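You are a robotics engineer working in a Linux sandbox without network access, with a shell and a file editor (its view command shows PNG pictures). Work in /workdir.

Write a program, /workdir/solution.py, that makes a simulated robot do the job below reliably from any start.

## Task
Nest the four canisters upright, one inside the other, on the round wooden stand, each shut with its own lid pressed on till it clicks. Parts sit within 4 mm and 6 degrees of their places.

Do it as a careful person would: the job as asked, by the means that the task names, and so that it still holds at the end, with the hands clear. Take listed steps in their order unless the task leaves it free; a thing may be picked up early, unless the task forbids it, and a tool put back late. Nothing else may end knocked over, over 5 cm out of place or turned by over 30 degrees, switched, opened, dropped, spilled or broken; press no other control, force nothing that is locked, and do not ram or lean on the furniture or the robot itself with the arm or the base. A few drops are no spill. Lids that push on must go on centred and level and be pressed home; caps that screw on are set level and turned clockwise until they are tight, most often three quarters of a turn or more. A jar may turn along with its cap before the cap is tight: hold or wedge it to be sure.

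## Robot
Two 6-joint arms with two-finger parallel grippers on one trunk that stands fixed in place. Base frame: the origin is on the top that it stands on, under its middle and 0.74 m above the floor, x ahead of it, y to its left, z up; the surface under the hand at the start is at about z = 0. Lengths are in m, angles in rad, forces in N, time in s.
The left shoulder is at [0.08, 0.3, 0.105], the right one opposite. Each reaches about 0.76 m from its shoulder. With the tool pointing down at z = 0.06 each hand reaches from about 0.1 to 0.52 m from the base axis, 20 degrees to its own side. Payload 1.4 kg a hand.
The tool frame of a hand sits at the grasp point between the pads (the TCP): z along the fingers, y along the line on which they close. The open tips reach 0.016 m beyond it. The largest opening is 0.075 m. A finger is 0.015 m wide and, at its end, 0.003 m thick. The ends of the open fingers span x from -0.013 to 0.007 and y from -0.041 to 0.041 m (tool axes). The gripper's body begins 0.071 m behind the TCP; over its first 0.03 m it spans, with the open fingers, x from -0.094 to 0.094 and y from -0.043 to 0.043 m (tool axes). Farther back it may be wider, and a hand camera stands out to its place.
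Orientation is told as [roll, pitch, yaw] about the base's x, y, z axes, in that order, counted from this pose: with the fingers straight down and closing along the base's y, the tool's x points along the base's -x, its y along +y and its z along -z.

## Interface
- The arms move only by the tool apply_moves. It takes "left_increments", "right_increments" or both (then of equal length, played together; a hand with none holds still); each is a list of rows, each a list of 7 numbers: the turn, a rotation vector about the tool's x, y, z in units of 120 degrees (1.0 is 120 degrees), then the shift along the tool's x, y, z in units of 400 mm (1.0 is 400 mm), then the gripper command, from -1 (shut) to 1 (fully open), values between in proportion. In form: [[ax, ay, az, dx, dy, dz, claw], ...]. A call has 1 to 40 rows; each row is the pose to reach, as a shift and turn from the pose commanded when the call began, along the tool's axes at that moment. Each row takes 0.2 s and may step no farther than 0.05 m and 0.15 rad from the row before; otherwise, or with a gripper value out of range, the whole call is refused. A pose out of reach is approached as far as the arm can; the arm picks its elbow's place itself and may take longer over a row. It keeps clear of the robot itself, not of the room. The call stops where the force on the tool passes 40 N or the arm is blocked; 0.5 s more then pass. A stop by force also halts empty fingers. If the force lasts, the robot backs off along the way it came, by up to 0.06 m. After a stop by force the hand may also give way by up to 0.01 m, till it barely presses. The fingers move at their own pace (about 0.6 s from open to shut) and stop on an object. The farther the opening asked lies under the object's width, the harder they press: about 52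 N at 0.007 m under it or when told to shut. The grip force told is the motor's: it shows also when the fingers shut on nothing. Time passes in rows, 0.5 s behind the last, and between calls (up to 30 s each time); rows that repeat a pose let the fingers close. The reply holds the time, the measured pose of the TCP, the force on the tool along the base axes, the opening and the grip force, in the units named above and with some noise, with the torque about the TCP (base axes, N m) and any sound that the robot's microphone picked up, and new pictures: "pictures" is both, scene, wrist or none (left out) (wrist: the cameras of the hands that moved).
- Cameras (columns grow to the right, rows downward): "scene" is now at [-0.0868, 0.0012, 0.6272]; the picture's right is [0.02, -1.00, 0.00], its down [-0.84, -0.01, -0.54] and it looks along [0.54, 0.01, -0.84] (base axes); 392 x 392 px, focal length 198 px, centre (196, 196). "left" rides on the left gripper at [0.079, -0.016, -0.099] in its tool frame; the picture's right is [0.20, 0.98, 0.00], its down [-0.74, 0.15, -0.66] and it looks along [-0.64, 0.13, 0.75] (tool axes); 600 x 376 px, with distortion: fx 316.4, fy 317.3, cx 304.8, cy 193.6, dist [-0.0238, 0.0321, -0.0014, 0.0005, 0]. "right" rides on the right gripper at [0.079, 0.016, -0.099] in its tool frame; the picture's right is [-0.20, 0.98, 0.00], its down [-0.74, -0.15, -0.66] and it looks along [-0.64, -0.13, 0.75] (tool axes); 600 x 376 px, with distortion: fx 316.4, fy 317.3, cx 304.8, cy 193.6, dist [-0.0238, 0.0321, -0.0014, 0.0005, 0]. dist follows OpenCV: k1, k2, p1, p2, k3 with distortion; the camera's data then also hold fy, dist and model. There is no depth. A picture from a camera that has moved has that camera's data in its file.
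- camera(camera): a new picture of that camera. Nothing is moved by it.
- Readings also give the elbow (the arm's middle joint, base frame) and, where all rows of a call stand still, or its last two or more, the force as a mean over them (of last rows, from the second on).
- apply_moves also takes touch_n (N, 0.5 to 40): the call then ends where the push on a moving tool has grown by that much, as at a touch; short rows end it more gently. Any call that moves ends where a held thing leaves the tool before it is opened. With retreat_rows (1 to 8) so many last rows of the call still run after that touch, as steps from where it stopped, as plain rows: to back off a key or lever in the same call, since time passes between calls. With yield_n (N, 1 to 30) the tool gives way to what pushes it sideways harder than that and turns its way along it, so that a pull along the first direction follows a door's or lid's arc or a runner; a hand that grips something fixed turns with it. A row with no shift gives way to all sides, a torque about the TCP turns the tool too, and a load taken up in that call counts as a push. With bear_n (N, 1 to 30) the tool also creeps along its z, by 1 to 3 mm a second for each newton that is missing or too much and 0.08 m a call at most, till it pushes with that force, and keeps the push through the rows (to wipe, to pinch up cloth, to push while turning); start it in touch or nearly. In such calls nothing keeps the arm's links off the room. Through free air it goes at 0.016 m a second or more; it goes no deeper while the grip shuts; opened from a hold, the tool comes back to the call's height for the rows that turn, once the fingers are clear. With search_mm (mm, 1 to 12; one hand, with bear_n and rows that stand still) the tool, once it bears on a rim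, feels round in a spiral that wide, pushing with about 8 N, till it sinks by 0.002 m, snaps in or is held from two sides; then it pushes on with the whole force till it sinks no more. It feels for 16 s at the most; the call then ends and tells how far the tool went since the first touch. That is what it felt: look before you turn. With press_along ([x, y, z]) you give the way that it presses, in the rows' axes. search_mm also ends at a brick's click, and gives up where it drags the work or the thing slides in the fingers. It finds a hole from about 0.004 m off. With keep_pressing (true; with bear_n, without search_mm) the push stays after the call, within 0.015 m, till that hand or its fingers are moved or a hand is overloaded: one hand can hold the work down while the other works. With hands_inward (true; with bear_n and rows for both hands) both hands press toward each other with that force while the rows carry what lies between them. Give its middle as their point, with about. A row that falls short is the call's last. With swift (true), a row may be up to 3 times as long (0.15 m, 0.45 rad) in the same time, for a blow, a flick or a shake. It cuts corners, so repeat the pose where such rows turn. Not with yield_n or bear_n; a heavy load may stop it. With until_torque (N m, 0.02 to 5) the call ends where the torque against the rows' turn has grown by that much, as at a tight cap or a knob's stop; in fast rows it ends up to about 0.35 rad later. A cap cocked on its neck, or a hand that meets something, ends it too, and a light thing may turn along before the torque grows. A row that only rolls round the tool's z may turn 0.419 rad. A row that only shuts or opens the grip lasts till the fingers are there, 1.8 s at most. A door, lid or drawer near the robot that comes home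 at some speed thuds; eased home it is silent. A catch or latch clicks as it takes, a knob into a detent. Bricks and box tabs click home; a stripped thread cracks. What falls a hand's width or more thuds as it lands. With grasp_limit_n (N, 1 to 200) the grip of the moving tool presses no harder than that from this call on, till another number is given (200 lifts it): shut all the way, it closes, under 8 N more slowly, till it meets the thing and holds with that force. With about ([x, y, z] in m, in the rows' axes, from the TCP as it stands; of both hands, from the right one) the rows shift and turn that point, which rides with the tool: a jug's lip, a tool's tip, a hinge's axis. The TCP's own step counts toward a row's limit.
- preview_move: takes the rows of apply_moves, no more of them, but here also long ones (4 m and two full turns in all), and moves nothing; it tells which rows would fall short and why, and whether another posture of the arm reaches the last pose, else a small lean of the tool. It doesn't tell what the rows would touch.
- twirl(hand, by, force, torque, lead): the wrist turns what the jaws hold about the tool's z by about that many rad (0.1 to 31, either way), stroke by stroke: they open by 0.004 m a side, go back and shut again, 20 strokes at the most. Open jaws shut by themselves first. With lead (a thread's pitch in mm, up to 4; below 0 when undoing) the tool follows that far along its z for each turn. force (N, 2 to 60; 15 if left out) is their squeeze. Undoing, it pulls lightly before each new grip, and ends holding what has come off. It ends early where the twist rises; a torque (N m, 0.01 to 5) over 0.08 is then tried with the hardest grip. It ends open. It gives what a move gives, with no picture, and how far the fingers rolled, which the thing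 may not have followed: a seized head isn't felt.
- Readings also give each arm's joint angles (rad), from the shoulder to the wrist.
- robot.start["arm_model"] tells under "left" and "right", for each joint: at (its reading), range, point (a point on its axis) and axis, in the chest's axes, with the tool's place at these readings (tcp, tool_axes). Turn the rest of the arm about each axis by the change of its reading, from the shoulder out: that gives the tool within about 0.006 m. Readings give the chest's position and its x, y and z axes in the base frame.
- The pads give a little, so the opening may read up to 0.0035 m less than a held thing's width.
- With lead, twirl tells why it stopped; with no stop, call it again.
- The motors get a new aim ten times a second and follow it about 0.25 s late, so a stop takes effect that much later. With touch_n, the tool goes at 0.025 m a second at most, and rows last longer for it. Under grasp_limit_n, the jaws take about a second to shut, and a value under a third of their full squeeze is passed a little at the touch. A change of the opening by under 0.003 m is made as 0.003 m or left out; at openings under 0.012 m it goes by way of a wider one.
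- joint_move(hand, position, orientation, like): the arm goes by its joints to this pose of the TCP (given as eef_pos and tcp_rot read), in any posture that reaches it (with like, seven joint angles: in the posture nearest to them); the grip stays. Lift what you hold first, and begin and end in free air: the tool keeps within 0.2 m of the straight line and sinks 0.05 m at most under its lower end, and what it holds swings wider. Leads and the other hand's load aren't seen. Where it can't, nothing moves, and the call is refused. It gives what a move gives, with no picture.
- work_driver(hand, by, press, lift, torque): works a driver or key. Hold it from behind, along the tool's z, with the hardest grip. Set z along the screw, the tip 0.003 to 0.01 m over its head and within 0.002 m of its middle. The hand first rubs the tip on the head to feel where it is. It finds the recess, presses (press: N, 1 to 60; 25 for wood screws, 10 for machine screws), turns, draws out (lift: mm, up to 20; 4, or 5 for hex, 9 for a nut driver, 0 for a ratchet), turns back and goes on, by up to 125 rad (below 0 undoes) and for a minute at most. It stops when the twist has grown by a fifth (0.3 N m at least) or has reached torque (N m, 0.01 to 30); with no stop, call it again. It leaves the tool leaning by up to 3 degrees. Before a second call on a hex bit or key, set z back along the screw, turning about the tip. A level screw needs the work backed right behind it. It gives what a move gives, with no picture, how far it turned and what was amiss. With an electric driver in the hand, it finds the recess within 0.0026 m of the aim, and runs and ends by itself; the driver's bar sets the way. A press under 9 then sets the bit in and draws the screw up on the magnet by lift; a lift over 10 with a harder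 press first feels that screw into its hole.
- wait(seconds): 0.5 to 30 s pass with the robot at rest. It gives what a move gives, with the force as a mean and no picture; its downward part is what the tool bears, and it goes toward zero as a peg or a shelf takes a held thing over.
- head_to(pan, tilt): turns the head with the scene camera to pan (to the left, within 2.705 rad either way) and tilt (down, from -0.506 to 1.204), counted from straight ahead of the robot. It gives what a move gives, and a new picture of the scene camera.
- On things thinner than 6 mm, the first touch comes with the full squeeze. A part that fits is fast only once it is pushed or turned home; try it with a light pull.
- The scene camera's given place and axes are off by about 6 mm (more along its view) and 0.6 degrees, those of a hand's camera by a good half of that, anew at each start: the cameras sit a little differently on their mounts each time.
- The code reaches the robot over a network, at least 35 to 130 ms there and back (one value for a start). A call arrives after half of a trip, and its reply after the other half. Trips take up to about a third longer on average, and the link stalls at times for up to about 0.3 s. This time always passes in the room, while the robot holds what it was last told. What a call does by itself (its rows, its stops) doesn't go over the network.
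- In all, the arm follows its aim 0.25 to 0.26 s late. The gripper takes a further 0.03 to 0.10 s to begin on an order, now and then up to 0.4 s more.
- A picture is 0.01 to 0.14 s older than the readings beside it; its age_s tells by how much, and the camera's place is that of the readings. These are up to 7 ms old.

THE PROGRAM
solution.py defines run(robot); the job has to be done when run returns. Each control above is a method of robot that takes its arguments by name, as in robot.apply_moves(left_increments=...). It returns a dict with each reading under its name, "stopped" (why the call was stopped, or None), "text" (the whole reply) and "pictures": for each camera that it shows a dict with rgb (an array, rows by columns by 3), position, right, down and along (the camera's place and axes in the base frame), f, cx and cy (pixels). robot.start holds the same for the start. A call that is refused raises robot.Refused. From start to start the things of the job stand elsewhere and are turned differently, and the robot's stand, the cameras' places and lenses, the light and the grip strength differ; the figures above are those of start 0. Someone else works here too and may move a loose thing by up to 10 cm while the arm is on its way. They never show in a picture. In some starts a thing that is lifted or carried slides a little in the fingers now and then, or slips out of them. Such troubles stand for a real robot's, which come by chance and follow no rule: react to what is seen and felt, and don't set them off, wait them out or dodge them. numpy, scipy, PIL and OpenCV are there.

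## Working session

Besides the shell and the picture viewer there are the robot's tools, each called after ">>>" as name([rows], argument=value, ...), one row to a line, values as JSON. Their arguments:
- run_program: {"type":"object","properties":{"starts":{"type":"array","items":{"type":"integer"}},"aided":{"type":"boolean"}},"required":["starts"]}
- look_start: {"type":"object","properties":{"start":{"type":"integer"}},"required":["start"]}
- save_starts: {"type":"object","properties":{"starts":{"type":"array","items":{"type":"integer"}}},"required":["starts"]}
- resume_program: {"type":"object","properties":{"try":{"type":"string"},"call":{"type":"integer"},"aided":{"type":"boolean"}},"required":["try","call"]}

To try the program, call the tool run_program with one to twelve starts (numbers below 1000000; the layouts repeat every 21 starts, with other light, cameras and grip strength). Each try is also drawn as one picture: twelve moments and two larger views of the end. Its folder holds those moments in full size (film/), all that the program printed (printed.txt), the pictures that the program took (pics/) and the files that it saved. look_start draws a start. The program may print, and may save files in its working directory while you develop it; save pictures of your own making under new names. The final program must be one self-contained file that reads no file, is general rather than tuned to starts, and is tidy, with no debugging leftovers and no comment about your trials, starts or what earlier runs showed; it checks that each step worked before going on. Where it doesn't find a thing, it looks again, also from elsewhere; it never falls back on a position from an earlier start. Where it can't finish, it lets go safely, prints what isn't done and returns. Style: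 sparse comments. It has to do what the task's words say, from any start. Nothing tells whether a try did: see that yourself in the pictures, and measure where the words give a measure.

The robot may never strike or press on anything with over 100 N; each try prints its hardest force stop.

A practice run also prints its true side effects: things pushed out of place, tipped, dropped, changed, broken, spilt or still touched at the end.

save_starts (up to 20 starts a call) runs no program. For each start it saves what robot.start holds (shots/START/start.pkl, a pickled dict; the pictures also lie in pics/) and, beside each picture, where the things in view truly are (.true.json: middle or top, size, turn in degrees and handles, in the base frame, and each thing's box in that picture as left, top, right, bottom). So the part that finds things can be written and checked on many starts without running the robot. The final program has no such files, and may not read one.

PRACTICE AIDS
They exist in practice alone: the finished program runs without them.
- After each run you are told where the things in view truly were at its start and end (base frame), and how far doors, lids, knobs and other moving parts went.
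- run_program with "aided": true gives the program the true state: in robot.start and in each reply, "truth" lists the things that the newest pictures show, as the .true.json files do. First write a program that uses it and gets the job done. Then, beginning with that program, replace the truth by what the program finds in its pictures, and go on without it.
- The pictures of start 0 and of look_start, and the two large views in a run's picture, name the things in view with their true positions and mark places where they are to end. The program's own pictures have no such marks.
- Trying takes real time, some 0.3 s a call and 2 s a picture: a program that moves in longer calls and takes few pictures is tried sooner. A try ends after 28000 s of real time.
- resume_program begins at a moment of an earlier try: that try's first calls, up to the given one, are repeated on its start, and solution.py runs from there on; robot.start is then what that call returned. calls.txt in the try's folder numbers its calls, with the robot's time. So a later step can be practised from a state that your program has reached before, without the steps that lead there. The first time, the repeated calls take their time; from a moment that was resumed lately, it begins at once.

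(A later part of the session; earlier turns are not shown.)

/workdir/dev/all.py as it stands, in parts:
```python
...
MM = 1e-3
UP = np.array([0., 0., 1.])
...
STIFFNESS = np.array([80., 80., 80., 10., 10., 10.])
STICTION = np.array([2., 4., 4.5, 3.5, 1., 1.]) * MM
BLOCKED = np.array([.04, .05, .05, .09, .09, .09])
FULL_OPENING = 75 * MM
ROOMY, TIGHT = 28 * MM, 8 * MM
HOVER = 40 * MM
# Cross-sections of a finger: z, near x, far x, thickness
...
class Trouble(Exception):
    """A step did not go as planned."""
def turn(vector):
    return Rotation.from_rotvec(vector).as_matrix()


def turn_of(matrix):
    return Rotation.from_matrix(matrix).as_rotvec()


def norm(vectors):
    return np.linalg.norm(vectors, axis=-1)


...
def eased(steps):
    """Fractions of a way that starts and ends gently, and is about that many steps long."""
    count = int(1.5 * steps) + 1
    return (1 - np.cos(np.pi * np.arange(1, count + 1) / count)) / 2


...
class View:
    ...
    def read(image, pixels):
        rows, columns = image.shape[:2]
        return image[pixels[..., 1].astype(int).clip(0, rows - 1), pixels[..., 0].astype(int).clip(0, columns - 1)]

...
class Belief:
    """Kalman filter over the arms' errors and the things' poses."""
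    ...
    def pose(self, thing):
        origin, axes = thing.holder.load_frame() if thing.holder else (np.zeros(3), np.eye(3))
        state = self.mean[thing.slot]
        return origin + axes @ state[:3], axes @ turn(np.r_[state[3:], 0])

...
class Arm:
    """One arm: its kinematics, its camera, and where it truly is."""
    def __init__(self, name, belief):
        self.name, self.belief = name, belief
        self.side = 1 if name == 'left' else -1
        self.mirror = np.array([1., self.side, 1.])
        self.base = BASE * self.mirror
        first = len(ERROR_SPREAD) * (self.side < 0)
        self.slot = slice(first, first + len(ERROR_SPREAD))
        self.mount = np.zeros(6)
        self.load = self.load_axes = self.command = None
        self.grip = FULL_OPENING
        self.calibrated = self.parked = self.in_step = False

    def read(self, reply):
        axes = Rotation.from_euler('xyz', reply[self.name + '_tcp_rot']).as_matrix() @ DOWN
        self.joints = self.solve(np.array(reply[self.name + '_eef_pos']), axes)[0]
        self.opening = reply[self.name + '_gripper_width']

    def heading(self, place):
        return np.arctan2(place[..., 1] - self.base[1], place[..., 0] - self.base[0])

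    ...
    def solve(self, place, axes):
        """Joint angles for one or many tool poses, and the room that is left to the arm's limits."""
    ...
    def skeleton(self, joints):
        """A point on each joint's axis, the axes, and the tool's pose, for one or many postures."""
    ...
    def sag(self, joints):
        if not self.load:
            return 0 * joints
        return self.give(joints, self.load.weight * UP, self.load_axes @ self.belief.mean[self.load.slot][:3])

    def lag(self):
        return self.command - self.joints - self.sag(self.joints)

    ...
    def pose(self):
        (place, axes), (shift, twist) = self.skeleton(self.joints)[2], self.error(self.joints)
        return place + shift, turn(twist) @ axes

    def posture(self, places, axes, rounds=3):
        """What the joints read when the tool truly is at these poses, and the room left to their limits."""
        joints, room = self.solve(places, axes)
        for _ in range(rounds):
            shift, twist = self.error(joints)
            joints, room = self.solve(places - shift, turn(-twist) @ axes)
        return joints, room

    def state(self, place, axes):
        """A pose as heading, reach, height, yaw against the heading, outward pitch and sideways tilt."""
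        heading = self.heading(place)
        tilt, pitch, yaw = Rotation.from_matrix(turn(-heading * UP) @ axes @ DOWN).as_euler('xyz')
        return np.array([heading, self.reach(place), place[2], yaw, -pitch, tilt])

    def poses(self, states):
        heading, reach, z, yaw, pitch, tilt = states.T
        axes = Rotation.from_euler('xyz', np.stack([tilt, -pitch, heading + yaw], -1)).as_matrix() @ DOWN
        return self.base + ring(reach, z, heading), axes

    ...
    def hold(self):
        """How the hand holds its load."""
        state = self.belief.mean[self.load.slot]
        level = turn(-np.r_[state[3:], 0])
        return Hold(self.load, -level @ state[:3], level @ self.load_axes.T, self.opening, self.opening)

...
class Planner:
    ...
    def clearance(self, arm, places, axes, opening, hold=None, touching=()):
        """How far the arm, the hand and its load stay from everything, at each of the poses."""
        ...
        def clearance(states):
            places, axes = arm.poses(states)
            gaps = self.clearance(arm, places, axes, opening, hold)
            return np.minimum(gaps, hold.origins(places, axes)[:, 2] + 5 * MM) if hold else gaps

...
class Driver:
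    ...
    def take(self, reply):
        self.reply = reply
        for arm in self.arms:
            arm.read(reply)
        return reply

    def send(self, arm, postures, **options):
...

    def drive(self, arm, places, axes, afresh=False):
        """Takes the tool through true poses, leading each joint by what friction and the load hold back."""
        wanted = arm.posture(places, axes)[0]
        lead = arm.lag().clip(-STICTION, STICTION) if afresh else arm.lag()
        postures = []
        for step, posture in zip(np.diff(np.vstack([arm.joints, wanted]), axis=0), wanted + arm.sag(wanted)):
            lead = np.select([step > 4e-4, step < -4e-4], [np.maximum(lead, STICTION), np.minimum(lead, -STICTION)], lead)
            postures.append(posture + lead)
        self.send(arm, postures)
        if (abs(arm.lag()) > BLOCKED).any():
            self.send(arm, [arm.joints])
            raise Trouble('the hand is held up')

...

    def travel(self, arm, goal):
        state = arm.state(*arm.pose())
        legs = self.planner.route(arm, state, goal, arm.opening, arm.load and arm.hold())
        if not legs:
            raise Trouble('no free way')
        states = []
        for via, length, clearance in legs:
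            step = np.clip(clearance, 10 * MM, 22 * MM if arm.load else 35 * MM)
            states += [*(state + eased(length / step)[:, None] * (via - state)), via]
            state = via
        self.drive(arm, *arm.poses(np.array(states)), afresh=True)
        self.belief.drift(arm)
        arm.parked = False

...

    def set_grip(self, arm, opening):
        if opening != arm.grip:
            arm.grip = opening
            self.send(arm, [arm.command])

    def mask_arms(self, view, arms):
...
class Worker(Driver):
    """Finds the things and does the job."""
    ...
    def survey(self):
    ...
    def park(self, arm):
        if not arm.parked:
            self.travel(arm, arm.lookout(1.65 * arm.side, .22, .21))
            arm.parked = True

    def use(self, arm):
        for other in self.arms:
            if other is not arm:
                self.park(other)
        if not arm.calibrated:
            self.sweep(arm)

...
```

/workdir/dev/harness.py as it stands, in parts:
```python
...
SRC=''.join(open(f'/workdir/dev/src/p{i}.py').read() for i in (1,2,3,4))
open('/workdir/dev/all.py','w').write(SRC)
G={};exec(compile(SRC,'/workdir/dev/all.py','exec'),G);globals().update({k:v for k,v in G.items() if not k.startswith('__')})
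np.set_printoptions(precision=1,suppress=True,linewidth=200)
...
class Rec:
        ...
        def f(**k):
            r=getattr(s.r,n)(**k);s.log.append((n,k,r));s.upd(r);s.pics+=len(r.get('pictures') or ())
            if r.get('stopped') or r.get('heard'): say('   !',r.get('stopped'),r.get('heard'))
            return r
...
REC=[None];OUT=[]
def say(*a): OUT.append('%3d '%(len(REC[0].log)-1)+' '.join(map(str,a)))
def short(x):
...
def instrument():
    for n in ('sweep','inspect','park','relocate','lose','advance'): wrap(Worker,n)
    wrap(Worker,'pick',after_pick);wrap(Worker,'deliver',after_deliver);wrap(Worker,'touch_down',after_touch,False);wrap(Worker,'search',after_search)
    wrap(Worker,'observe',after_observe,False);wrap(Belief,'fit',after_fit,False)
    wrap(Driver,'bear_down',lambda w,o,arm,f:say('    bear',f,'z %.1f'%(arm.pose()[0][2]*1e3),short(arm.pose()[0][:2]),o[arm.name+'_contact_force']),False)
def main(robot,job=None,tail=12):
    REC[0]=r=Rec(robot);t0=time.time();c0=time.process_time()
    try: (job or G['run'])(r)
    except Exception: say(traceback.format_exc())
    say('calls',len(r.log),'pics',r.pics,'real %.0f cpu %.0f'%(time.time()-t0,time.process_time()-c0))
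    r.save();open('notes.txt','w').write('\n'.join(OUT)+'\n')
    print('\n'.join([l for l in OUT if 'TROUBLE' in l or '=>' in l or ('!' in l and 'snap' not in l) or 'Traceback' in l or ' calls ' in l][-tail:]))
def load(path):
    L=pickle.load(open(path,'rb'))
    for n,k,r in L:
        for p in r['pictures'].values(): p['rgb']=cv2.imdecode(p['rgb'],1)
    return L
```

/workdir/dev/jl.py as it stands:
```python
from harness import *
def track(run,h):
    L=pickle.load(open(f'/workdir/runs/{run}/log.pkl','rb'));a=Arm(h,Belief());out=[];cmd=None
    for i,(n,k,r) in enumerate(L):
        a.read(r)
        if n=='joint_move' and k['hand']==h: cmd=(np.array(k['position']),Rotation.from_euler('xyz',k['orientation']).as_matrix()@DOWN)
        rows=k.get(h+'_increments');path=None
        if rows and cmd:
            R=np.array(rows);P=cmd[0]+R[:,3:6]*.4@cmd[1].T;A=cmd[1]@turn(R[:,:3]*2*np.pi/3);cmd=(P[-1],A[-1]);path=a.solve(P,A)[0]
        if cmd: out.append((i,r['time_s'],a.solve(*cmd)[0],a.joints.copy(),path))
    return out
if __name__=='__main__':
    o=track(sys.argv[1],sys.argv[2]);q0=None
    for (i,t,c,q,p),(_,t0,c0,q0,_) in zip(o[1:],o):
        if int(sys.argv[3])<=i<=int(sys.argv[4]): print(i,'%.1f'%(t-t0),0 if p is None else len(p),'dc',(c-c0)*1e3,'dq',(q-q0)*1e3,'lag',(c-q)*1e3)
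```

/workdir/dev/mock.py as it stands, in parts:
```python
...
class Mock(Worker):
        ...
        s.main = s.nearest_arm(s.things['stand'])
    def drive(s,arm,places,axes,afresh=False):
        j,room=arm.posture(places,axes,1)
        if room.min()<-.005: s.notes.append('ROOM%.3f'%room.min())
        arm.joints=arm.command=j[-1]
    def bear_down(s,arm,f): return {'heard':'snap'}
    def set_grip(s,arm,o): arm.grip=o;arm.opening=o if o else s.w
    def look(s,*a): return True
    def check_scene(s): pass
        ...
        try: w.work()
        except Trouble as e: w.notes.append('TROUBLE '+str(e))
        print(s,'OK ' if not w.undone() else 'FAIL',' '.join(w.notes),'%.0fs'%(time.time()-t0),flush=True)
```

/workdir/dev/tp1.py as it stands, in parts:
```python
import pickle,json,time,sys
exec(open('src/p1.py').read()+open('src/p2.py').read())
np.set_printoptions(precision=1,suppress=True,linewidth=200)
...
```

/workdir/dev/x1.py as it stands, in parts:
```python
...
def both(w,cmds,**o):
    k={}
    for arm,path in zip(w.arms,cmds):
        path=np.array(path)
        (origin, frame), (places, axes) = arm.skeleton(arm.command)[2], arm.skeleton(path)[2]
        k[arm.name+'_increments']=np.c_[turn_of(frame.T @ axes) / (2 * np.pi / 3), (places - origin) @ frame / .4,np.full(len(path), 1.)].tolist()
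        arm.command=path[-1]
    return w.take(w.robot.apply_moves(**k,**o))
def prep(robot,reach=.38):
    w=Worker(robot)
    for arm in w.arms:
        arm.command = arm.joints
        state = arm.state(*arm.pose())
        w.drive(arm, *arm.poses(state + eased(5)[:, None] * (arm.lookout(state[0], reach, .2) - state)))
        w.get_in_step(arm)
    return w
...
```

```bash
cd /workdir/dev; cat > a4.py <<'EOF'
from harness import *
from jl import track
np.set_printoptions(precision=1,suppress=True,linewidth=220,formatter={'float':lambda x:'%6.1f'%x})
run,h=sys.argv[1:3]
L=pickle.load(open(f'/workdir/runs/{run}/log.pkl','rb'));a=Arm(h,Belief())
o=track(run,h)
for (i,t,c,q,p) in o:
    if int(sys.argv[3])<=i<=int(sys.argv[4]):
        r=L[i][2];P,A=a.skeleton(c)[2]
        ja=np.array(r[h+'_joint angles'])[[0,1,3,4,5,6]]
        print(i,t,'cmd',c[1:4]*1e3,'read',ja[1:4]*1e3,'lag',(c-ja)[1:4]*1e3,'P',P[[0,2]]*1e3,'p',np.array(r[h+'_eef_pos'])[[0,2]]*1e3,'err',(np.array(r[h+'_eef_pos'])-P)[[0,2]]*1e3)
EOF
python a4.py 011_start0 left 72 96; python a4.py 011_start0 left 136 156; python - <<'EOF'
import pickle
L=pickle.load(open('/workdir/runs/011_start0/log.pkl','rb'))
print(L[81][2])
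EOF
```

```text
72 60.1 cmd [ 428.2 1070.3 1433.8] read [ 424.0 1072.0 1433.0] lag [   4.2   -1.7    0.8] P [ 436.5  178.6] p [ 436.1  180.2] err [  -0.4    1.6]
73 60.9 cmd [ 414.2 1071.0 1433.3] read [ 422.0 1072.0 1431.0] lag [  -7.8   -1.0    2.3] P [ 435.4  183.4] p [ 436.4  180.5] err [   1.0   -2.9]
74 61.7 cmd [ 414.2 1071.0 1433.3] read [ 422.0 1072.0 1431.0] lag [  -7.8   -1.0    2.3] P [ 435.4  183.4] p [ 436.4  180.4] err [   1.0   -3.0]
75 62.5 cmd [ 408.5 1071.1 1431.8] read [ 412.0 1086.0 1421.0] lag [  -3.5  -14.9   10.8] P [ 435.3  185.4] p [ 436.0  180.8] err [   0.7   -4.6]
76 63.3 cmd [ 408.5 1071.1 1431.8] read [ 412.0 1086.0 1421.0] lag [  -3.5  -14.9   10.8] P [ 435.3  185.4] p [ 435.9  180.7] err [   0.6   -4.7]
77 64.1 cmd [ 396.1 1086.8 1419.6] read [ 408.0 1087.0 1417.0] lag [ -11.9   -0.2    2.6] P [ 434.7  186.1] p [ 436.6  181.4] err [   1.9   -4.7]
78 64.9 cmd [ 396.1 1086.8 1419.6] read [ 408.0 1087.0 1415.0] lag [ -11.9   -0.2    4.6] P [ 434.7  186.1] p [ 436.4  181.5] err [   1.7   -4.6]
79 65.7 cmd [ 398.0 1087.0 1416.7] read [ 408.0 1087.0 1417.0] lag [ -10.0    0.0   -0.3] P [ 435.5  185.4] p [ 436.4  181.5] err [   0.9   -3.9]
80 66.4 cmd [ 398.0 1087.0 1416.7] read [ 408.0 1087.0 1417.0] lag [ -10.0    0.0   -0.3] P [ 435.5  185.4] p [ 436.4  181.5] err [   0.9   -3.9]
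81 67.2 cmd [ 404.0 1087.0 1416.7] read [ 405.0 1101.0 1408.0] lag [  -1.0  -14.0    8.7] P [ 436.0  183.2] p [ 435.5  178.9] err [  -0.5   -4.3]
82 68.0 cmd [ 404.0 1087.0 1416.7] read [ 405.0 1101.0 1408.0] lag [  -1.0  -14.0    8.7] P [ 436.0  183.2] p [ 435.5  179.0] err [  -0.5   -4.2]
83 68.8 cmd [ 397.8 1102.1 1409.0] read [ 401.0 1114.0 1403.0] lag [  -3.2  -11.9    6.0] P [ 434.9  181.7] p [ 434.4  177.7] err [  -0.5   -4.0]
84 69.6 cmd [ 397.8 1102.1 1409.0] read [ 401.0 1114.0 1403.0] lag [  -3.2  -11.9    6.0] P [ 434.9  181.7] p [ 434.3  177.5] err [  -0.6   -4.2]
85 70.3 cmd [ 413.2 1116.2 1402.5] read [ 401.0 1129.0 1398.0] lag [  12.2  -12.8    4.5] P [ 435.2  172.8] p [ 433.2  173.2] err [  -2.0    0.4]
86 71.1 cmd [ 413.2 1116.2 1402.5] read [ 401.0 1129.0 1398.0] lag [  12.2  -12.8    4.5] P [ 435.2  172.8] p [ 433.2  173.2] err [  -2.0    0.4]
87 71.9 cmd [ 417.0 1132.9 1395.3] read [ 403.0 1140.0 1393.0] lag [  14.0   -7.1    2.3] P [ 434.3  167.3] p [ 432.8  170.8] err [  -1.5    3.5]
88 72.7 cmd [ 417.0 1132.9 1395.3] read [ 403.0 1140.0 1393.0] lag [  14.0   -7.1    2.3] P [ 434.3  167.3] p [ 432.8  170.8] err [  -1.5    3.5]
89 73.5 cmd [ 382.2 1141.6 1390.9] read [ 394.0 1145.0 1391.0] lag [ -11.8   -3.4   -0.1] P [ 431.5  177.4] p [ 432.1  172.2] err [   0.6   -5.2]
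90 74.3 cmd [ 382.2 1141.6 1390.9] read [ 396.0 1145.0 1391.0] lag [ -13.8   -3.4   -0.1] P [ 431.5  177.4] p [ 432.1  172.1] err [   0.6   -5.3]
91 75.1 cmd [ 396.0 1143.4 1391.0] read [ 396.0 1145.0 1391.0] lag [  -0.0   -1.6    0.0] P [ 432.1  172.2] p [ 431.9  171.5] err [  -0.2   -0.7]
92 75.8 cmd [ 396.0 1143.4 1391.0] read [ 396.0 1145.0 1391.0] lag [  -0.0   -1.6    0.0] P [ 432.1  172.2] p [ 431.9  171.5] err [  -0.2   -0.7]
93 76.6 cmd [ 400.1 1145.0 1390.9] read [ 396.0 1148.0 1388.0] lag [   4.1   -3.0    2.9] P [ 432.1  170.3] p [ 432.2  171.0] err [   0.1    0.7]
94 77.4 cmd [ 400.1 1145.0 1390.9] read [ 396.0 1148.0 1388.0] lag [   4.1   -3.0    2.9] P [ 432.1  170.3] p [ 432.1  171.0] err [  -0.0    0.7]
95 78.2 cmd [ 410.2 1146.7 1388.9] read [ 398.0 1150.0 1388.0] lag [  12.2   -3.3    0.9] P [ 432.9  166.4] p [ 432.2  169.9] err [  -0.7    3.5]
96 79.0 cmd [ 410.2 1146.7 1388.9] read [ 398.0 1150.0 1388.0] lag [  12.2   -3.3    0.9] P [ 432.9  166.4] p [ 432.2  169.9] err [  -0.7    3.5]
136 110.6 cmd [ 408.2 1042.0 1409.1] read [ 410.0 1040.0 1410.0] lag [  -1.8    2.0   -0.9] P [ 445.4  193.4] p [ 445.5  193.6] err [   0.1    0.2]
137 111.4 cmd [ 408.2 1030.2 1409.1] read [ 410.0 1038.0 1410.0] lag [  -1.8   -7.8   -0.9] P [ 447.2  196.5] p [ 445.6  193.6] err [  -1.6   -2.9]
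138 112.2 cmd [ 408.2 1030.2 1409.1] read [ 410.0 1038.0 1410.0] lag [  -1.8   -7.8   -0.9] P [ 447.2  196.5] p [ 445.6  193.7] err [  -1.6   -2.8]
139 113.1 cmd [ 408.9 1024.2 1409.9] read [ 408.0 1035.0 1405.0] lag [   0.9  -10.8    4.9] P [ 448.0  197.8] p [ 447.7  195.0] err [  -0.3   -2.8]
140 113.8 cmd [ 408.9 1024.2 1409.9] read [ 408.0 1035.0 1405.0] lag [   0.9  -10.8    4.9] P [ 448.0  197.8] p [ 447.7  195.1] err [  -0.3   -2.7]
141 114.7 cmd [ 409.4 1054.7 1404.9] read [ 405.0 1077.0 1393.0] lag [   4.4  -22.3   11.9] P [ 444.5  189.7] p [ 443.8  185.8] err [  -0.7   -3.9]
142 115.4 cmd [ 409.4 1054.7 1404.9] read [ 407.0 1077.0 1393.0] lag [   2.4  -22.3   11.9] P [ 444.5  189.7] p [ 443.7  185.4] err [  -0.8   -4.3]
143 116.2 cmd [ 407.1 1059.2 1393.8] read [ 405.0 1080.0 1386.0] lag [   2.1  -20.8    7.8] P [ 446.3  189.7] p [ 444.6  185.6] err [  -1.7   -4.1]
144 117.0 cmd [ 407.1 1059.2 1393.8] read [ 405.0 1080.0 1388.0] lag [   2.1  -20.8    5.8] P [ 446.3  189.7] p [ 444.6  185.5] err [  -1.7   -4.2]
145 117.9 cmd [ 404.4 1063.6 1386.5] read [ 403.0 1080.0 1381.0] lag [   1.4  -16.4    5.5] P [ 447.2  189.7] p [ 445.7  185.6] err [  -1.5   -4.1]
146 118.7 cmd [ 404.4 1063.6 1386.5] read [ 403.0 1080.0 1381.0] lag [   1.4  -16.4    5.5] P [ 447.2  189.7] p [ 445.7  185.6] err [  -1.5   -4.1]
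147 119.5 cmd [ 403.8 1065.5 1381.2] read [ 405.0 1079.0 1382.0] lag [  -1.2  -13.5   -0.8] P [ 448.1  189.6] p [ 445.9  185.6] err [  -2.2   -4.0]
148 120.2 cmd [ 403.8 1065.5 1381.2] read [ 405.0 1079.0 1381.0] lag [  -1.2  -13.5    0.2] P [ 448.1  189.6] p [ 445.9  185.7] err [  -2.2   -3.9]
149 121.0 cmd [ 403.7 1056.1 1380.5] read [ 403.0 1073.0 1372.0] lag [   0.7  -16.9    8.5] P [ 449.8  192.1] p [ 448.6  187.5] err [  -1.2   -4.6]
150 121.8 cmd [ 403.7 1056.1 1380.5] read [ 403.0 1073.0 1372.0] lag [   0.7  -16.9    8.5] P [ 449.8  192.1] p [ 448.6  187.6] err [  -1.2   -4.5]
151 122.6 cmd [ 401.7 1055.0 1371.0] read [ 403.0 1065.0 1372.0] lag [  -1.3  -10.0   -1.0] P [ 452.1  193.5] p [ 450.4  190.7] err [  -1.7   -2.8]
152 123.4 cmd [ 401.7 1055.0 1371.0] read [ 403.0 1063.0 1374.0] lag [  -1.3   -8.0   -3.0] P [ 452.1  193.5] p [ 450.5  190.7] err [  -1.6   -2.8]
153 124.2 cmd [ 403.9 1045.3 1373.8] read [ 403.0 1059.0 1372.0] lag [   0.9  -13.7    1.8] P [ 453.1  195.1] p [ 451.1  191.4] err [  -2.0   -3.7]
154 125.0 cmd [ 403.9 1045.3 1373.8] read [ 403.0 1059.0 1372.0] lag [   0.9  -13.7    1.8] P [ 453.1  195.1] p [ 451.1  191.5] err [  -2.0   -3.6]
155 125.7 cmd [ 403.3 1059.8 1372.9] read [ 403.0 1063.0 1370.0] lag [   0.3   -3.2    2.9] P [ 451.0  191.5] p [ 451.1  190.6] err [   0.1   -0.9]
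156 126.5 cmd [ 403.3 1059.8 1372.9] read [ 403.0 1063.0 1370.0] lag [   0.3   -3.2    2.9] P [ 451.0  191.5] p [ 451.1  190.6] err [   0.1   -0.9]
{'stopped': None, 'time_s': 67.2, 'left_eef_pos': [0.4355, 0.2935, 0.1789], 'left_tcp_rot': [-0.003, -0.225, -0.014], 'left_contact_force': [-1.5, 0.1, -1.9], 'left_torque': [0.02, -0.01, 0.03], 'left_gripper_width': 0.0749, 'left_grip_force': 0.0, 'left_joint angles': [0.016, 0.405, 0.0, 1.101, 1.408, 1.567, 0.002], 'left_elbow': [0.1841, 0.298, 0.3479], 'right_eef_pos': [0.444, -0.2996, 0.1907], 'right_tcp_rot': [0.012, -0.256, 0.005], 'right_contact_force': [0.9, -0.6, 0.7], 'right_torque': [0.01, 0.0, 0.0], 'right_gripper_width': 0.0749, 'right_grip_force': 0.1, 'right_joint angles': [-0.005, 0.429, 0.0, 1.021, 1.435, 1.555, -0.009], 'right_elbow': [0.19, -0.3009, 0.345], "left joints allow a turn about the tool's z of": [2.094, -2.094], "right joints allow a turn about the tool's z of": [2.094, -2.094], 'chest position': [-0.0001, 0.0001, 0.1048], 'chest axes': [[1.0, 0.0, 0.0], [0.0, 1.0, 0.0], [0.0, 0.0, 1.0]], 'head pan, tilt': [0.016, 0.995], 'pictures': {}}
```

```bash
cd /workdir; cat > dev/x2.py <<'EOF'
from x1 import *
def Q(arm,P,A): return arm.solve(np.array(P),np.broadcast_to(A,(len(P),3,3)))[0]
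def job(robot):
    w=prep(robot,.3);rng=np.random.default_rng(0);D=[]
    T=[a.poses(np.array([s])) for a,s in zip(w.arms,([.5,.30,.11,0,.1,0],[-.3,.50,.13,0,.5,0]))]
    T=[(p[0],a[0]) for p,a in T]
    for a,(p,A) in zip(w.arms,T):
        s=a.state(*a.pose());w.drive(a,*a.poses(s+eased(8)[:,None]*(a.state(p,A)-s)))
    def rec(tag,tgt): D.append((tag,[(a.pose()[0]-t,a.command-a.joints,turn_of(a.pose()[1]@A.T),a.heading(t)) for a,t,(_,A) in zip(w.arms,tgt,T)]))
    def ease(n): return (1-np.cos(np.pi*np.arange(1,n+1)/n))/2
    for name,H,prof,dith in (('e3',.015,ease(3),0),('e6',.015,ease(6),0),('e12',.015,ease(12),0),('lin8',.015,np.arange(1,9)/8,0),('d12',.015,np.r_[ease(6),np.ones(6)],1),('d4',.015,np.r_[ease(6),np.ones(12)],2),('big',.03,ease(8),0)):
        for it in range(12):
            off=[rng.uniform(-.002,.002,3)*[1,1,.3] for _ in T];tgt=[p+o for (p,A),o in zip(T,off)]
            cmds=[]
            for a,t,(p,A) in zip(w.arms,tgt,T):
                c=Q(a,[t+UP*H*f for f in np.r_[ease(3),1,1-prof]],A)
                if dith==1: n=len(prof);c[-n:]+=np.outer((-1)**np.arange(n)*np.linspace(1,0,n),[12,20,20,15,12,12])*MM
                if dith==2: n=len(prof);c[-n:]+=np.outer(np.cos(np.arange(n)*np.pi/2)*np.linspace(1,0,n),[8,16,14,12,8,8])*MM
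                cmds.append(c)
            both(w,cmds);rec(name,tgt)
    pickle.dump(D,open('D.pkl','wb'))
    for name in dict(D):
        for i in (0,1):
            d=[x[1][i] for x in D if x[0]==name][1:]
            e=np.array([turn(-x[3]*UP)@x[0] for x in d])*1e3;l=np.array([x[1] for x in d])*1e3
            print(name,i,'err',e.mean(0),'sd',e.std(0).round(2).tolist(),'lag',l.mean(0),'sd',l.std(0))
EOF
cat > solution.py <<'EOF'
import sys; sys.path.insert(0,'/workdir/dev')
import harness,x2
def run(robot):
    harness.main(robot,x2.job)
EOF
```

```text
(no output)
```

>>> run_program(starts=[0,12], aided=true)

```text
start 0: the program ran to its end; ended at 291 s after 90 calls; force stops 0; side effects: none; picture: runs/012_start0/film.png
truly, at the start (base frame, m): wooden stand middle [0.465, -0.042, 0.011], turned 91.0 degrees; flour canister middle [0.174, -0.15, 0.062], turned -10.0 degrees; sugar canister middle [0.195, 0.091, 0.048], turned -82.0 degrees; coffee canister middle [0.243, 0.283, 0.035], turned 107.0 degrees; tea canister middle [0.487, -0.395, 0.021], turned -108.0 degrees; large canister lid middle [0.485, 0.16, 0.014], turned 0.0 degrees; medium canister lid middle [0.537, -0.239, 0.014], turned -77.0 degrees; small canister lid middle [0.607, -0.439, 0.014], turned 12.0 degrees; tiny canister lid middle [0.458, 0.323, 0.014], turned 73.0 degrees
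truly, at the end (base frame, m): wooden stand middle [0.465, -0.042, 0.011], turned 91.0 degrees; flour canister middle [0.174, -0.15, 0.062], turned -10.0 degrees; sugar canister middle [0.195, 0.091, 0.048], turned -82.0 degrees; coffee canister middle [0.243, 0.283, 0.035], turned 107.0 degrees; tea canister middle [0.487, -0.395, 0.021], turned -108.0 degrees; large canister lid middle [0.485, 0.16, 0.014], turned 0.0 degrees; medium canister lid middle [0.537, -0.239, 0.014], turned -77.0 degrees; small canister lid middle [0.607, -0.439, 0.014], turned 12.0 degrees; tiny canister lid middle [0.458, 0.323, 0.014], turned 73.0 degrees
e3 0 err [ 0.2 -0.2  1.9] sd [0.49, 0.49, 0.94] lag [-1.  -0.6  8.2 -7.6 -1.  -1. ] sd [1.8 2.6 3.3 2.1 1.1 2. ]
e3 1 err [-0.3  0.3 -4. ] sd [0.56, 0.48, 2.5] lag [ -0.1 -11.9   7.4  -8.5   1.5  -0.5] sd [1.  5.2 7.  4.3 0.8 1.1]
e6 0 err [0.2 0.3 1.9] sd [0.38, 0.59, 1.23] lag [ 0.2 -0.2  7.6 -7.  -1.4  0. ] sd [2.  4.1 3.  2.  0.9 2. ]
e6 1 err [-0.5  0.  -3. ] sd [0.35, 0.48, 2.37] lag [  0.7 -10.4   8.7 -10.4   2.2   0.4] sd [1.  3.9 4.1 2.7 0.8 1.5]
e12 0 err [0.3 0.4 2. ] sd [0.39, 0.57, 1.35] lag [ 0.8 -0.7  8.9 -8.  -0.7 -0.1] sd [2.1 4.1 2.7 2.4 1.1 2. ]
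e12 1 err [-0.3 -0.  -4.6] sd [0.33, 0.6, 2.0] lag [  0.3 -13.2   7.5  -8.6   0.8   0.1] sd [1.4 3.  4.5 3.  1.4 1.9]
lin8 0 err [-0.   0.4  1.3] sd [0.59, 0.38, 1.17] lag [ 0.6 -1.3  6.6 -7.  -1.6  0.1] sd [1.4 4.1 2.7 0.9 0.9 1.9]
lin8 1 err [-0.4 -0.6 -2.5] sd [0.42, 0.41, 2.25] lag [  1.4 -10.7  10.9 -11.8   1.1   2. ] sd [0.9 3.8 4.9 2.8 0.8 1.5]
d12 0 err [-0.6  0.1 -0.7] sd [0.77, 0.62, 0.71] lag [-0.  -0.1 -2.9  0.6 -0.4  0.8] sd [2.2 2.2 3.  2.4 0.9 1.9]
d12 1 err [-0.8  0.1 -2.6] sd [0.71, 0.54, 2.86] lag [-0.1 -4.5 -0.7 -3.5  0.2 -1. ] sd [1.3 4.6 8.3 6.5 1.8 2.1]
d4 0 err [-0.2  0.5 -0.4] sd [0.35, 0.39, 0.57] lag [ 1.2 -0.3 -1.3  0.7 -0.6  0.9] sd [1.6 1.5 2.1 1.5 1.7 2.3]
d4 1 err [-0.8  0.1 -2.5] sd [0.69, 0.44, 1.79] lag [-0.1 -4.2 -0.7 -3.1  0.6  0.2] sd [1.1 2.4 6.5 4.6 1.3 1.7]
big 0 err [0.4 0.3 1.8] sd [0.46, 0.43, 0.85] lag [ 0.3 -2.7 10.2 -9.1 -2.3 -2.8] sd [1.4 2.7 2.2 1.2 0.2 1.5]
big 1 err [-0.9  0.4 -5.8] sd [0.61, 0.49, 0.55] lag [ -0.4 -13.6   4.3  -8.9   1.4  -0.2] sd [1.2 3.3 6.1 3.3 1.2 2. ]
 90 calls 91 pics 0 real 184 cpu 1

start 12: the program ran to its end; ended at 289 s after 90 calls; force stops 0; side effects: none; picture: runs/012_start12/film.png
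truly, at the start (base frame, m): wooden stand middle [0.281, -0.272, 0.011], turned 180.0 degrees; flour canister middle [0.567, -0.092, 0.062], turned -121.0 degrees; sugar canister middle [0.582, -0.431, 0.048], turned 53.0 degrees; coffee canister middle [0.481, -0.617, 0.035], turned -100.0 degrees; tea canister middle [0.448, 0.109, 0.021], turned -139.0 degrees; large canister lid middle [0.223, -0.534, 0.014], turned -159.0 degrees; medium canister lid middle [0.155, -0.055, 0.014], turned -26.0 degrees; small canister lid middle [0.185, 0.135, 0.014], turned 54.0 degrees; tiny canister lid middle [0.173, -0.746, 0.014], turned -122.0 degrees
truly, at the end (base frame, m): wooden stand middle [0.281, -0.272, 0.011], turned 180.0 degrees; flour canister middle [0.567, -0.092, 0.062], turned -121.0 degrees; sugar canister middle [0.582, -0.431, 0.048], turned 53.0 degrees; coffee canister middle [0.481, -0.617, 0.035], turned -100.0 degrees; tea canister middle [0.448, 0.109, 0.021], turned -139.0 degrees; large canister lid middle [0.223, -0.534, 0.014], turned -159.0 degrees; medium canister lid middle [0.155, -0.055, 0.014], turned -26.0 degrees; small canister lid middle [0.185, 0.135, 0.014], turned 54.0 degrees; tiny canister lid middle [0.173, -0.746, 0.014], turned -122.0 degrees
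e3 0 err [-0.1 -0.2  2.3] sd [0.44, 0.54, 1.26] lag [-1.3  1.8  7.2 -7.7 -2.1 -3.2] sd [1.7 2.5 2.9 2.1 0.6 2.5]
e3 1 err [-0.   0.5 -3.7] sd [0.44, 0.49, 2.05] lag [ -2.2 -13.8  11.4 -10.8  -3.1   0.9] sd [1.2 5.  4.1 2.5 1.1 1.4]
e6 0 err [0.3 0.2 2.1] sd [0.33, 0.54, 1.42] lag [-0.1  0.8  7.5 -6.4 -2.  -1.8] sd [1.6 3.8 1.9 1.8 0.3 1.8]
e6 1 err [ 0.1 -0.2 -3.6] sd [0.28, 0.59, 1.87] lag [ -1.  -14.   11.9 -10.8  -4.    1.4] sd [1.3 3.  4.5 3.  1.4 1.7]
e12 0 err [0.3 0.2 1.8] sd [0.27, 0.6, 1.35] lag [-0.2 -0.6  8.  -7.  -2.1 -2.1] sd [1.8 4.6 2.2 2.  0.5 2.5]
e12 1 err [ 0.1  0.2 -4.1] sd [0.47, 0.51, 2.13] lag [ -1.9 -14.4  11.2 -10.1  -4.3   0.6] sd [1.1 3.6 4.3 2.6 1.1 2.2]
lin8 0 err [-0.   0.4  2. ] sd [0.36, 0.55, 1.5] lag [ 0.3  1.1  6.5 -6.8 -2.  -1.6] sd [1.7 5.  1.8 1.6 0.5 2.4]
lin8 1 err [-0.2 -0.3 -4. ] sd [0.31, 0.27, 1.5] lag [ -0.4 -12.8   8.7  -9.4  -2.6   2.1] sd [0.7 3.6 3.9 2.5 1.  1.1]
d12 0 err [-0.3  0.1 -0.6] sd [0.71, 0.34, 0.57] lag [ 0.3 -1.4 -0.8 -0.3 -0.4 -0.7] sd [1.4 3.1 3.2 1.3 1.6 2. ]
d12 1 err [-0.6  0.2 -2.5] sd [0.59, 0.39, 1.5] lag [-0.5 -2.7 -3.9  0.3 -0.6  0.2] sd [1.  3.1 6.  3.9 1.5 1.2]
d4 0 err [ 0.2  0.1 -0.4] sd [0.51, 0.33, 0.58] lag [ 0.2 -1.9  0.5  0.3 -0.3  0.7] sd [1.  1.7 2.2 1.5 0.8 1.7]
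d4 1 err [-0.7  0.2 -3.7] sd [0.71, 0.31, 1.93] lag [-0.7 -4.8 -4.5  0.1 -0.6  0.6] sd [0.7 2.2 6.5 3.8 0.7 1.6]
big 0 err [0.5 0.2 0.5] sd [0.44, 0.64, 0.92] lag [ 0.4 -5.3  7.9 -6.4  0.2  1.9] sd [2.  2.6 2.5 2.3 0.2 2.1]
big 1 err [-0.4 -0.  -5.3] sd [0.52, 0.53, 0.55] lag [ -0.5 -12.3   2.9  -5.1  -1.6   0.8] sd [1.2 2.7 4.2 2.5 1.1 2. ]
 90 calls 91 pics 0 real 183 cpu 1
```

```bash
cd /workdir/dev; python - <<'EOF'
import re
p=open('src/p4.py').read()
a=p.index('    def drive(self');b=p.index('    def travel(self')
p=p[:a]+'''    def drive(self, arm, places, axes):
        """Takes the tool through true poses, and gives by how much the joints then miss the last one."""
        wanted = arm.posture(places, axes)[0]
        lead = np.linspace(arm.lag(), arm.trim, len(wanted) + 1)[1:]
        self.send(arm, wanted + arm.sag(wanted) + lead)
        if (abs(arm.lag()) > BLOCKED).any():
            self.send(arm, [arm.joints])
            raise Trouble('the hand is held up')
        return wanted[-1] - arm.joints

    def glide(self, arm, axes, *places):
        """Goes through the places in straight lines."""
        here, now = arm.pose()
        path, frames = [], []
        for place in places:
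            twist = turn_of(axes @ now.T)
            parts = eased(1 + (norm(place - here) + .1 * norm(twist)) / (12 * MM))[:, None]
            path.append(here + parts * (place - here))
            frames.append(turn(parts * twist) @ now)
            here, now = place, axes
        return self.drive(arm, np.vstack(path), np.vstack(frames))

    def settle(self, arm, place, axes, tolerance):
        """Goes to a true pose. The joints stick, so a miss is mended by coming down anew."""
        for attempt in range(10):
            miss = self.glide(arm, axes, *[place + HOP * UP] * (attempt > 0), place)
            arm.trim = (arm.trim + .6 * miss).clip(-BLOCKED / 2, BLOCKED / 2)
            if norm((place - arm.pose()[0]) * [1, 1, .4]) < tolerance * (1 + .15 * attempt):
                return
        raise Trouble('the hand does not get there')

'''+p[b:]
p=p.replace("self.drive(arm, *arm.poses(np.array(states)), afresh=True)","arm.trim = np.zeros(6)\n        self.drive(arm, *arm.poses(np.array(states)))")
p=p.replace('''    def set_grip(self, arm, opening):
        if opening != arm.grip:
            arm.grip = opening
            self.send(arm, [arm.command])
''','''    def set_grip(self, arm, opening, force=200):
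        arm.grip = opening
        self.send(arm, [arm.command], grasp_limit_n=force)
''')
open('src/p4.py','w').write(p)
p=open('src/p1.py').read()
p=p.replace("STICTION = np.array([2., 4., 4.5, 3.5, 1., 1.]) * MM\n","").replace("HOVER = 40 * MM","HOVER, HOP = 40 * MM, 8 * MM")
open('src/p1.py','w').write(p)
p=open('src/p2.py').read()
p=p.replace("self.mount = np.zeros(6)\n        self.load =","self.mount, self.trim = np.zeros(6), np.zeros(6)\n        self.load =")
open('src/p2.py','w').write(p)
p=open('harness.py').read()
p=p.replace("""open('/workdir/dev/all.py','w').write(SRC)
G={};exec(compile(SRC,'/workdir/dev/all.py','exec'),G);globals().update({k:v for k,v in G.items() if not k.startswith('__')})""",
"""import types,os,linecache
if not os.path.exists('/workdir/dev/all.py') or open('/workdir/dev/all.py').read()!=SRC: open('/workdir/dev/all.py','w').write(SRC)
nest=sys.modules['nest']=types.ModuleType('nest');G=nest.__dict__
exec(compile(SRC,'/workdir/dev/all.py','exec'),G);globals().update({k:v for k,v in G.items() if not k.startswith('__')})""")
p=p.replace("say(traceback.format_exc())","say('Traceback',' < '.join('%s:%d'%(f.name,f.lineno) for f in traceback.extract_tb(sys.exc_info()[2])[::-1] if f.name!='g'),repr(sys.exc_info()[1]))")
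p+='''
def checkpoint(w):
    d={k:v for k,v in w.__dict__.items() if k not in('robot','reply')}
    pickle.dump((d,REC[0].T),open('ck_%d.pkl'%(BASE_CALL[0]+len(REC[0].log)-1),'wb'))
BASE_CALL=[0]
def restore(robot,run,call):
    w=Worker.__new__(Worker);d,T=pickle.load(open(f'/workdir/runs/{run}/ck_{call}.pkl','rb'));w.__dict__.update(d);w.robot=robot
    robot.T={**T,**robot.T};BASE_CALL[0]=call;w.take(robot.start);return w
'''
p=p.replace("OUT.append('%3d '%(len(REC[0].log)-1)","OUT.append('%3d '%(BASE_CALL[0]+len(REC[0].log)-1)")
open('harness.py','w').write(p)
EOF
cat > x3.py <<'EOF'
from harness import *
def job(robot):
    w=Worker(robot);w.survey()
    for a in w.arms: w.use(a)
    for a in w.arms: w.park(a)
    checkpoint(w)
EOF
cat > ../solution.py <<'EOF'
import sys; sys.path.insert(0,'/workdir/dev')
import harness,x3
harness.instrument()
def run(robot):
    harness.main(robot,x3.job)
EOF
```

```text
(no output)
```

>>> run_program(starts=[17], aided=true)

```text
start 17: the program ran to its end; ended at 82 s after 37 calls; force stops 0; side effects: none; picture: runs/013_start17/film.png
truly, at the start (base frame, m): wooden stand middle [0.375, -0.25, 0.011], turned -90.0 degrees; flour canister middle [0.518, 0.015, 0.062], turned 178.0 degrees; sugar canister middle [0.587, -0.308, 0.048], turned -117.0 degrees; coffee canister middle [0.438, -0.473, 0.035], turned -96.0 degrees; tea canister middle [0.429, 0.157, 0.021], turned 152.0 degrees; large canister lid middle [0.299, -0.451, 0.014], turned -180.0 degrees; medium canister lid middle [0.158, -0.158, 0.014], turned -163.0 degrees; small canister lid middle [0.154, 0.06, 0.014], turned 80.0 degrees; tiny canister lid middle [0.416, -0.647, 0.014], turned 54.0 degrees
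truly, at the end (base frame, m): wooden stand middle [0.375, -0.25, 0.011], turned -90.0 degrees; flour canister middle [0.518, 0.015, 0.062], turned 178.0 degrees; sugar canister middle [0.587, -0.308, 0.048], turned -117.0 degrees; coffee canister middle [0.438, -0.473, 0.035], turned -96.0 degrees; tea canister middle [0.429, 0.157, 0.021], turned 152.0 degrees; large canister lid middle [0.299, -0.451, 0.014], turned -180.0 degrees; medium canister lid middle [0.158, -0.158, 0.014], turned -163.0 degrees; small canister lid middle [0.154, 0.06, 0.014], turned 80.0 degrees
 37    TROUBLE in inspect no free way
 37 Traceback travel:976 < inspect:1116 < find_all:1126 < survey:1040 < job:3 < main:81 Trouble('no free way')
 37 calls 38 pics 17 real 68 cpu 14
```

```bash
cd /workdir/dev; tail -25 ../runs/013_start17/notes.txt; python - <<'EOF'
p=open('mock.py').read()
p=p.replace("def drive(s,arm,places,axes,afresh=False):","def drive(s,arm,places,axes):").replace("arm.joints=arm.command=j[-1]","arm.joints=arm.command=j[-1];return 0*j[-1]").replace("def set_grip(s,arm,o):","def set_grip(s,arm,o,f=0):")
p=p.replace("    def look(s,*a)","""    def travel(s,arm,goal):
        try: super().travel(arm,goal)
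        except Trouble:
            st=np.array([arm.state(*arm.pose()),goal])
            s.notes.append('NOWAY %s %s %s %s'%(arm.name,st.round(2).tolist(),s.planner.clearance(arm,*arm.poses(st),arm.opening,arm.load and arm.hold()).round(3).tolist(),arm.load and arm.load.name));raise SystemError
    def look(s,*a)""").replace("except Trouble as e: w.notes","except (Trouble,SystemError) as e: w.notes")
open('mock.py','w').write(p)
EOF
(timeout 500 python mock.py 1 3 4 6 9 17 > /tmp/m1.txt &  timeout 500 python mock.py 11 12 13 15 16 > /tmp/m2.txt; wait); cat /tmp/m1.txt /tmp/m2.txt | cut -c1-700
```

```text
 27     see flo+65/84/17.6 tea+65/77/3.2
 27     see sta+59/86/1.0 sug+72/83/1.5 flo+54/71/1.9
 27     see cof+60/88/2.0 sug+65/88/1.3 tin+62/91/0.8
 27     see cof+55/87/1.5 tin+64/91/0.1
 27 inspect medium lid
 27 park left
 29     see med-20/0/1.1
 29 lose medium lid
 29 park left
 29 park right
 32 search [2]
 32     found [('med', 894)]
 32 inspect medium lid
 32 park left
 34     see med-13/21/73.1
 34 lose medium lid
 34 park left
 34 park right
 37 search [2]
 37     found [('med', 15)]
 37 inspect medium lid
 37 park left
 37    TROUBLE in inspect no free way
 37 Traceback travel:976 < inspect:1116 < find_all:1126 < survey:1040 < job:3 < main:81 Trouble('no free way')
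 37 calls 38 pics 17 real 68 cpu 14
1 FAIL l:tea/0.46>(0.30,0.60) l:tin/0.46 l:cof/0.86>(0.18,-0.08) l:tea/0.20 l:sma/0.05 ROOM-0.009 l:sug/0.74>(0.24,0.56) l:cof/0.33 l:med/0.05 l:flo/0.60 l:sug/0.46 l:lar/0.46 NOWAY left [[-0.81, 0.39, 0.07, -0.0, 0.46, 0.0], [-0.16, 0.31, 0.19, -0.0, 0.46, 0.0]] [0.064, 0.02] large lid TROUBLE  15s
3 FAIL l:tin/0.74>(0.14,-0.08) l:tin/0.05 ROOM-0.018 l:tea/0.20>(0.32,0.56) l:tea/0.20>(0.36,0.62) l:tea/0.20>(0.32,0.56) l:tea/0.20>(0.36,0.62) l:tea/0.20>(0.32,0.56) l:tea/0.33 NOWAY left [[0.79, 0.36, 0.1, -0.0, 0.33, 0.0], [-0.65, 0.47, 0.15, -0.0, 0.33, 0.0]] [0.04, 0.02] tea canister TROUBLE  38s
4 FAIL r:tea/0.74>(0.50,-0.32) r:tin/0.60 r:tea/0.60 r:sma/0.74>(0.52,-0.32) r:sma/0.60 r:cof/0.60 r:med/0.60 r:flo/0.20 r:sug/0.60 NOWAY right [[1.09, 0.22, 0.16, -0.36, 0.6, 0.0], [0.38, 0.36, 0.27, 0.0, 0.6, 0.0]] [0.056, 0.02] sugar canister TROUBLE  7s
6 FAIL r:tin/0.74>(0.14,0.08) r:tin/0.05 r:tea/0.33 r:sma/0.33 r:cof/0.33 r:med/0.05 r:flo/0.20 r:sug/0.46 NOWAY right [[1.08, 0.21, 0.16, -0.36, 0.46, 0.0], [0.31, 0.33, 0.27, 0.0, 0.46, 0.0]] [0.062, 0.02] sugar canister TROUBLE  8s
9 FAIL r:tea/0.74 NOWAY right [[-1.65, 0.22, 0.21, -0.0, 0.25, 0.0], [0.62, 0.61, 0.07, -0.35, 0.74, -0.0]] [0.121, 0.018] None TROUBLE  2s
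17 FAIL r:tea/0.60 NOWAY right [[-1.65, 0.22, 0.21, -0.0, 0.25, 0.0], [0.9, 0.58, 0.07, -0.35, 0.6, 0.0]] [0.057, 0.018] None TROUBLE  2s
11 FAIL  10s
12 FAIL r:tea/0.60 NOWAY right [[-1.65, 0.22, 0.21, -0.0, 0.25, 0.0], [0.81, 0.56, 0.07, -0.0, 0.6, -0.0]] [0.075, 0.018] None TROUBLE  2s
13 FAIL l:tin/0.74>(0.32,0.10) l:tin/0.05 l:tea/0.46 l:sma/0.33 l:cof/0.33 l:med/0.20 l:flo/0.33 l:sug/0.60 NOWAY left [[0.63, 0.29, 0.16, -0.0, 0.6, 0.0], [-0.06, 0.43, 0.27, 0.0, 0.6, 0.0]] [0.071, 0.02] sugar canister TROUBLE  7s
15 FAIL r:tea/0.86 NOWAY right [[-1.65, 0.22, 0.21, -0.0, 0.25, 0.0], [1.02, 0.66, 0.07, 0.0, 0.86, -0.0]] [0.085, 0.018] None TROUBLE  2s
16 FAIL l:tea/0.74>(0.20,0.56) l:tin/0.20 l:tea/0.33 l:sma/0.05>(0.22,0.64) l:sma/0.33 NOWAY left [[1.13, 0.37, 0.07, 0.0, 0.33, -0.0], [-0.6, 0.47, 0.12, -0.0, 0.33, -0.0]] [0.064, 0.02] small lid TROUBLE  12s
```

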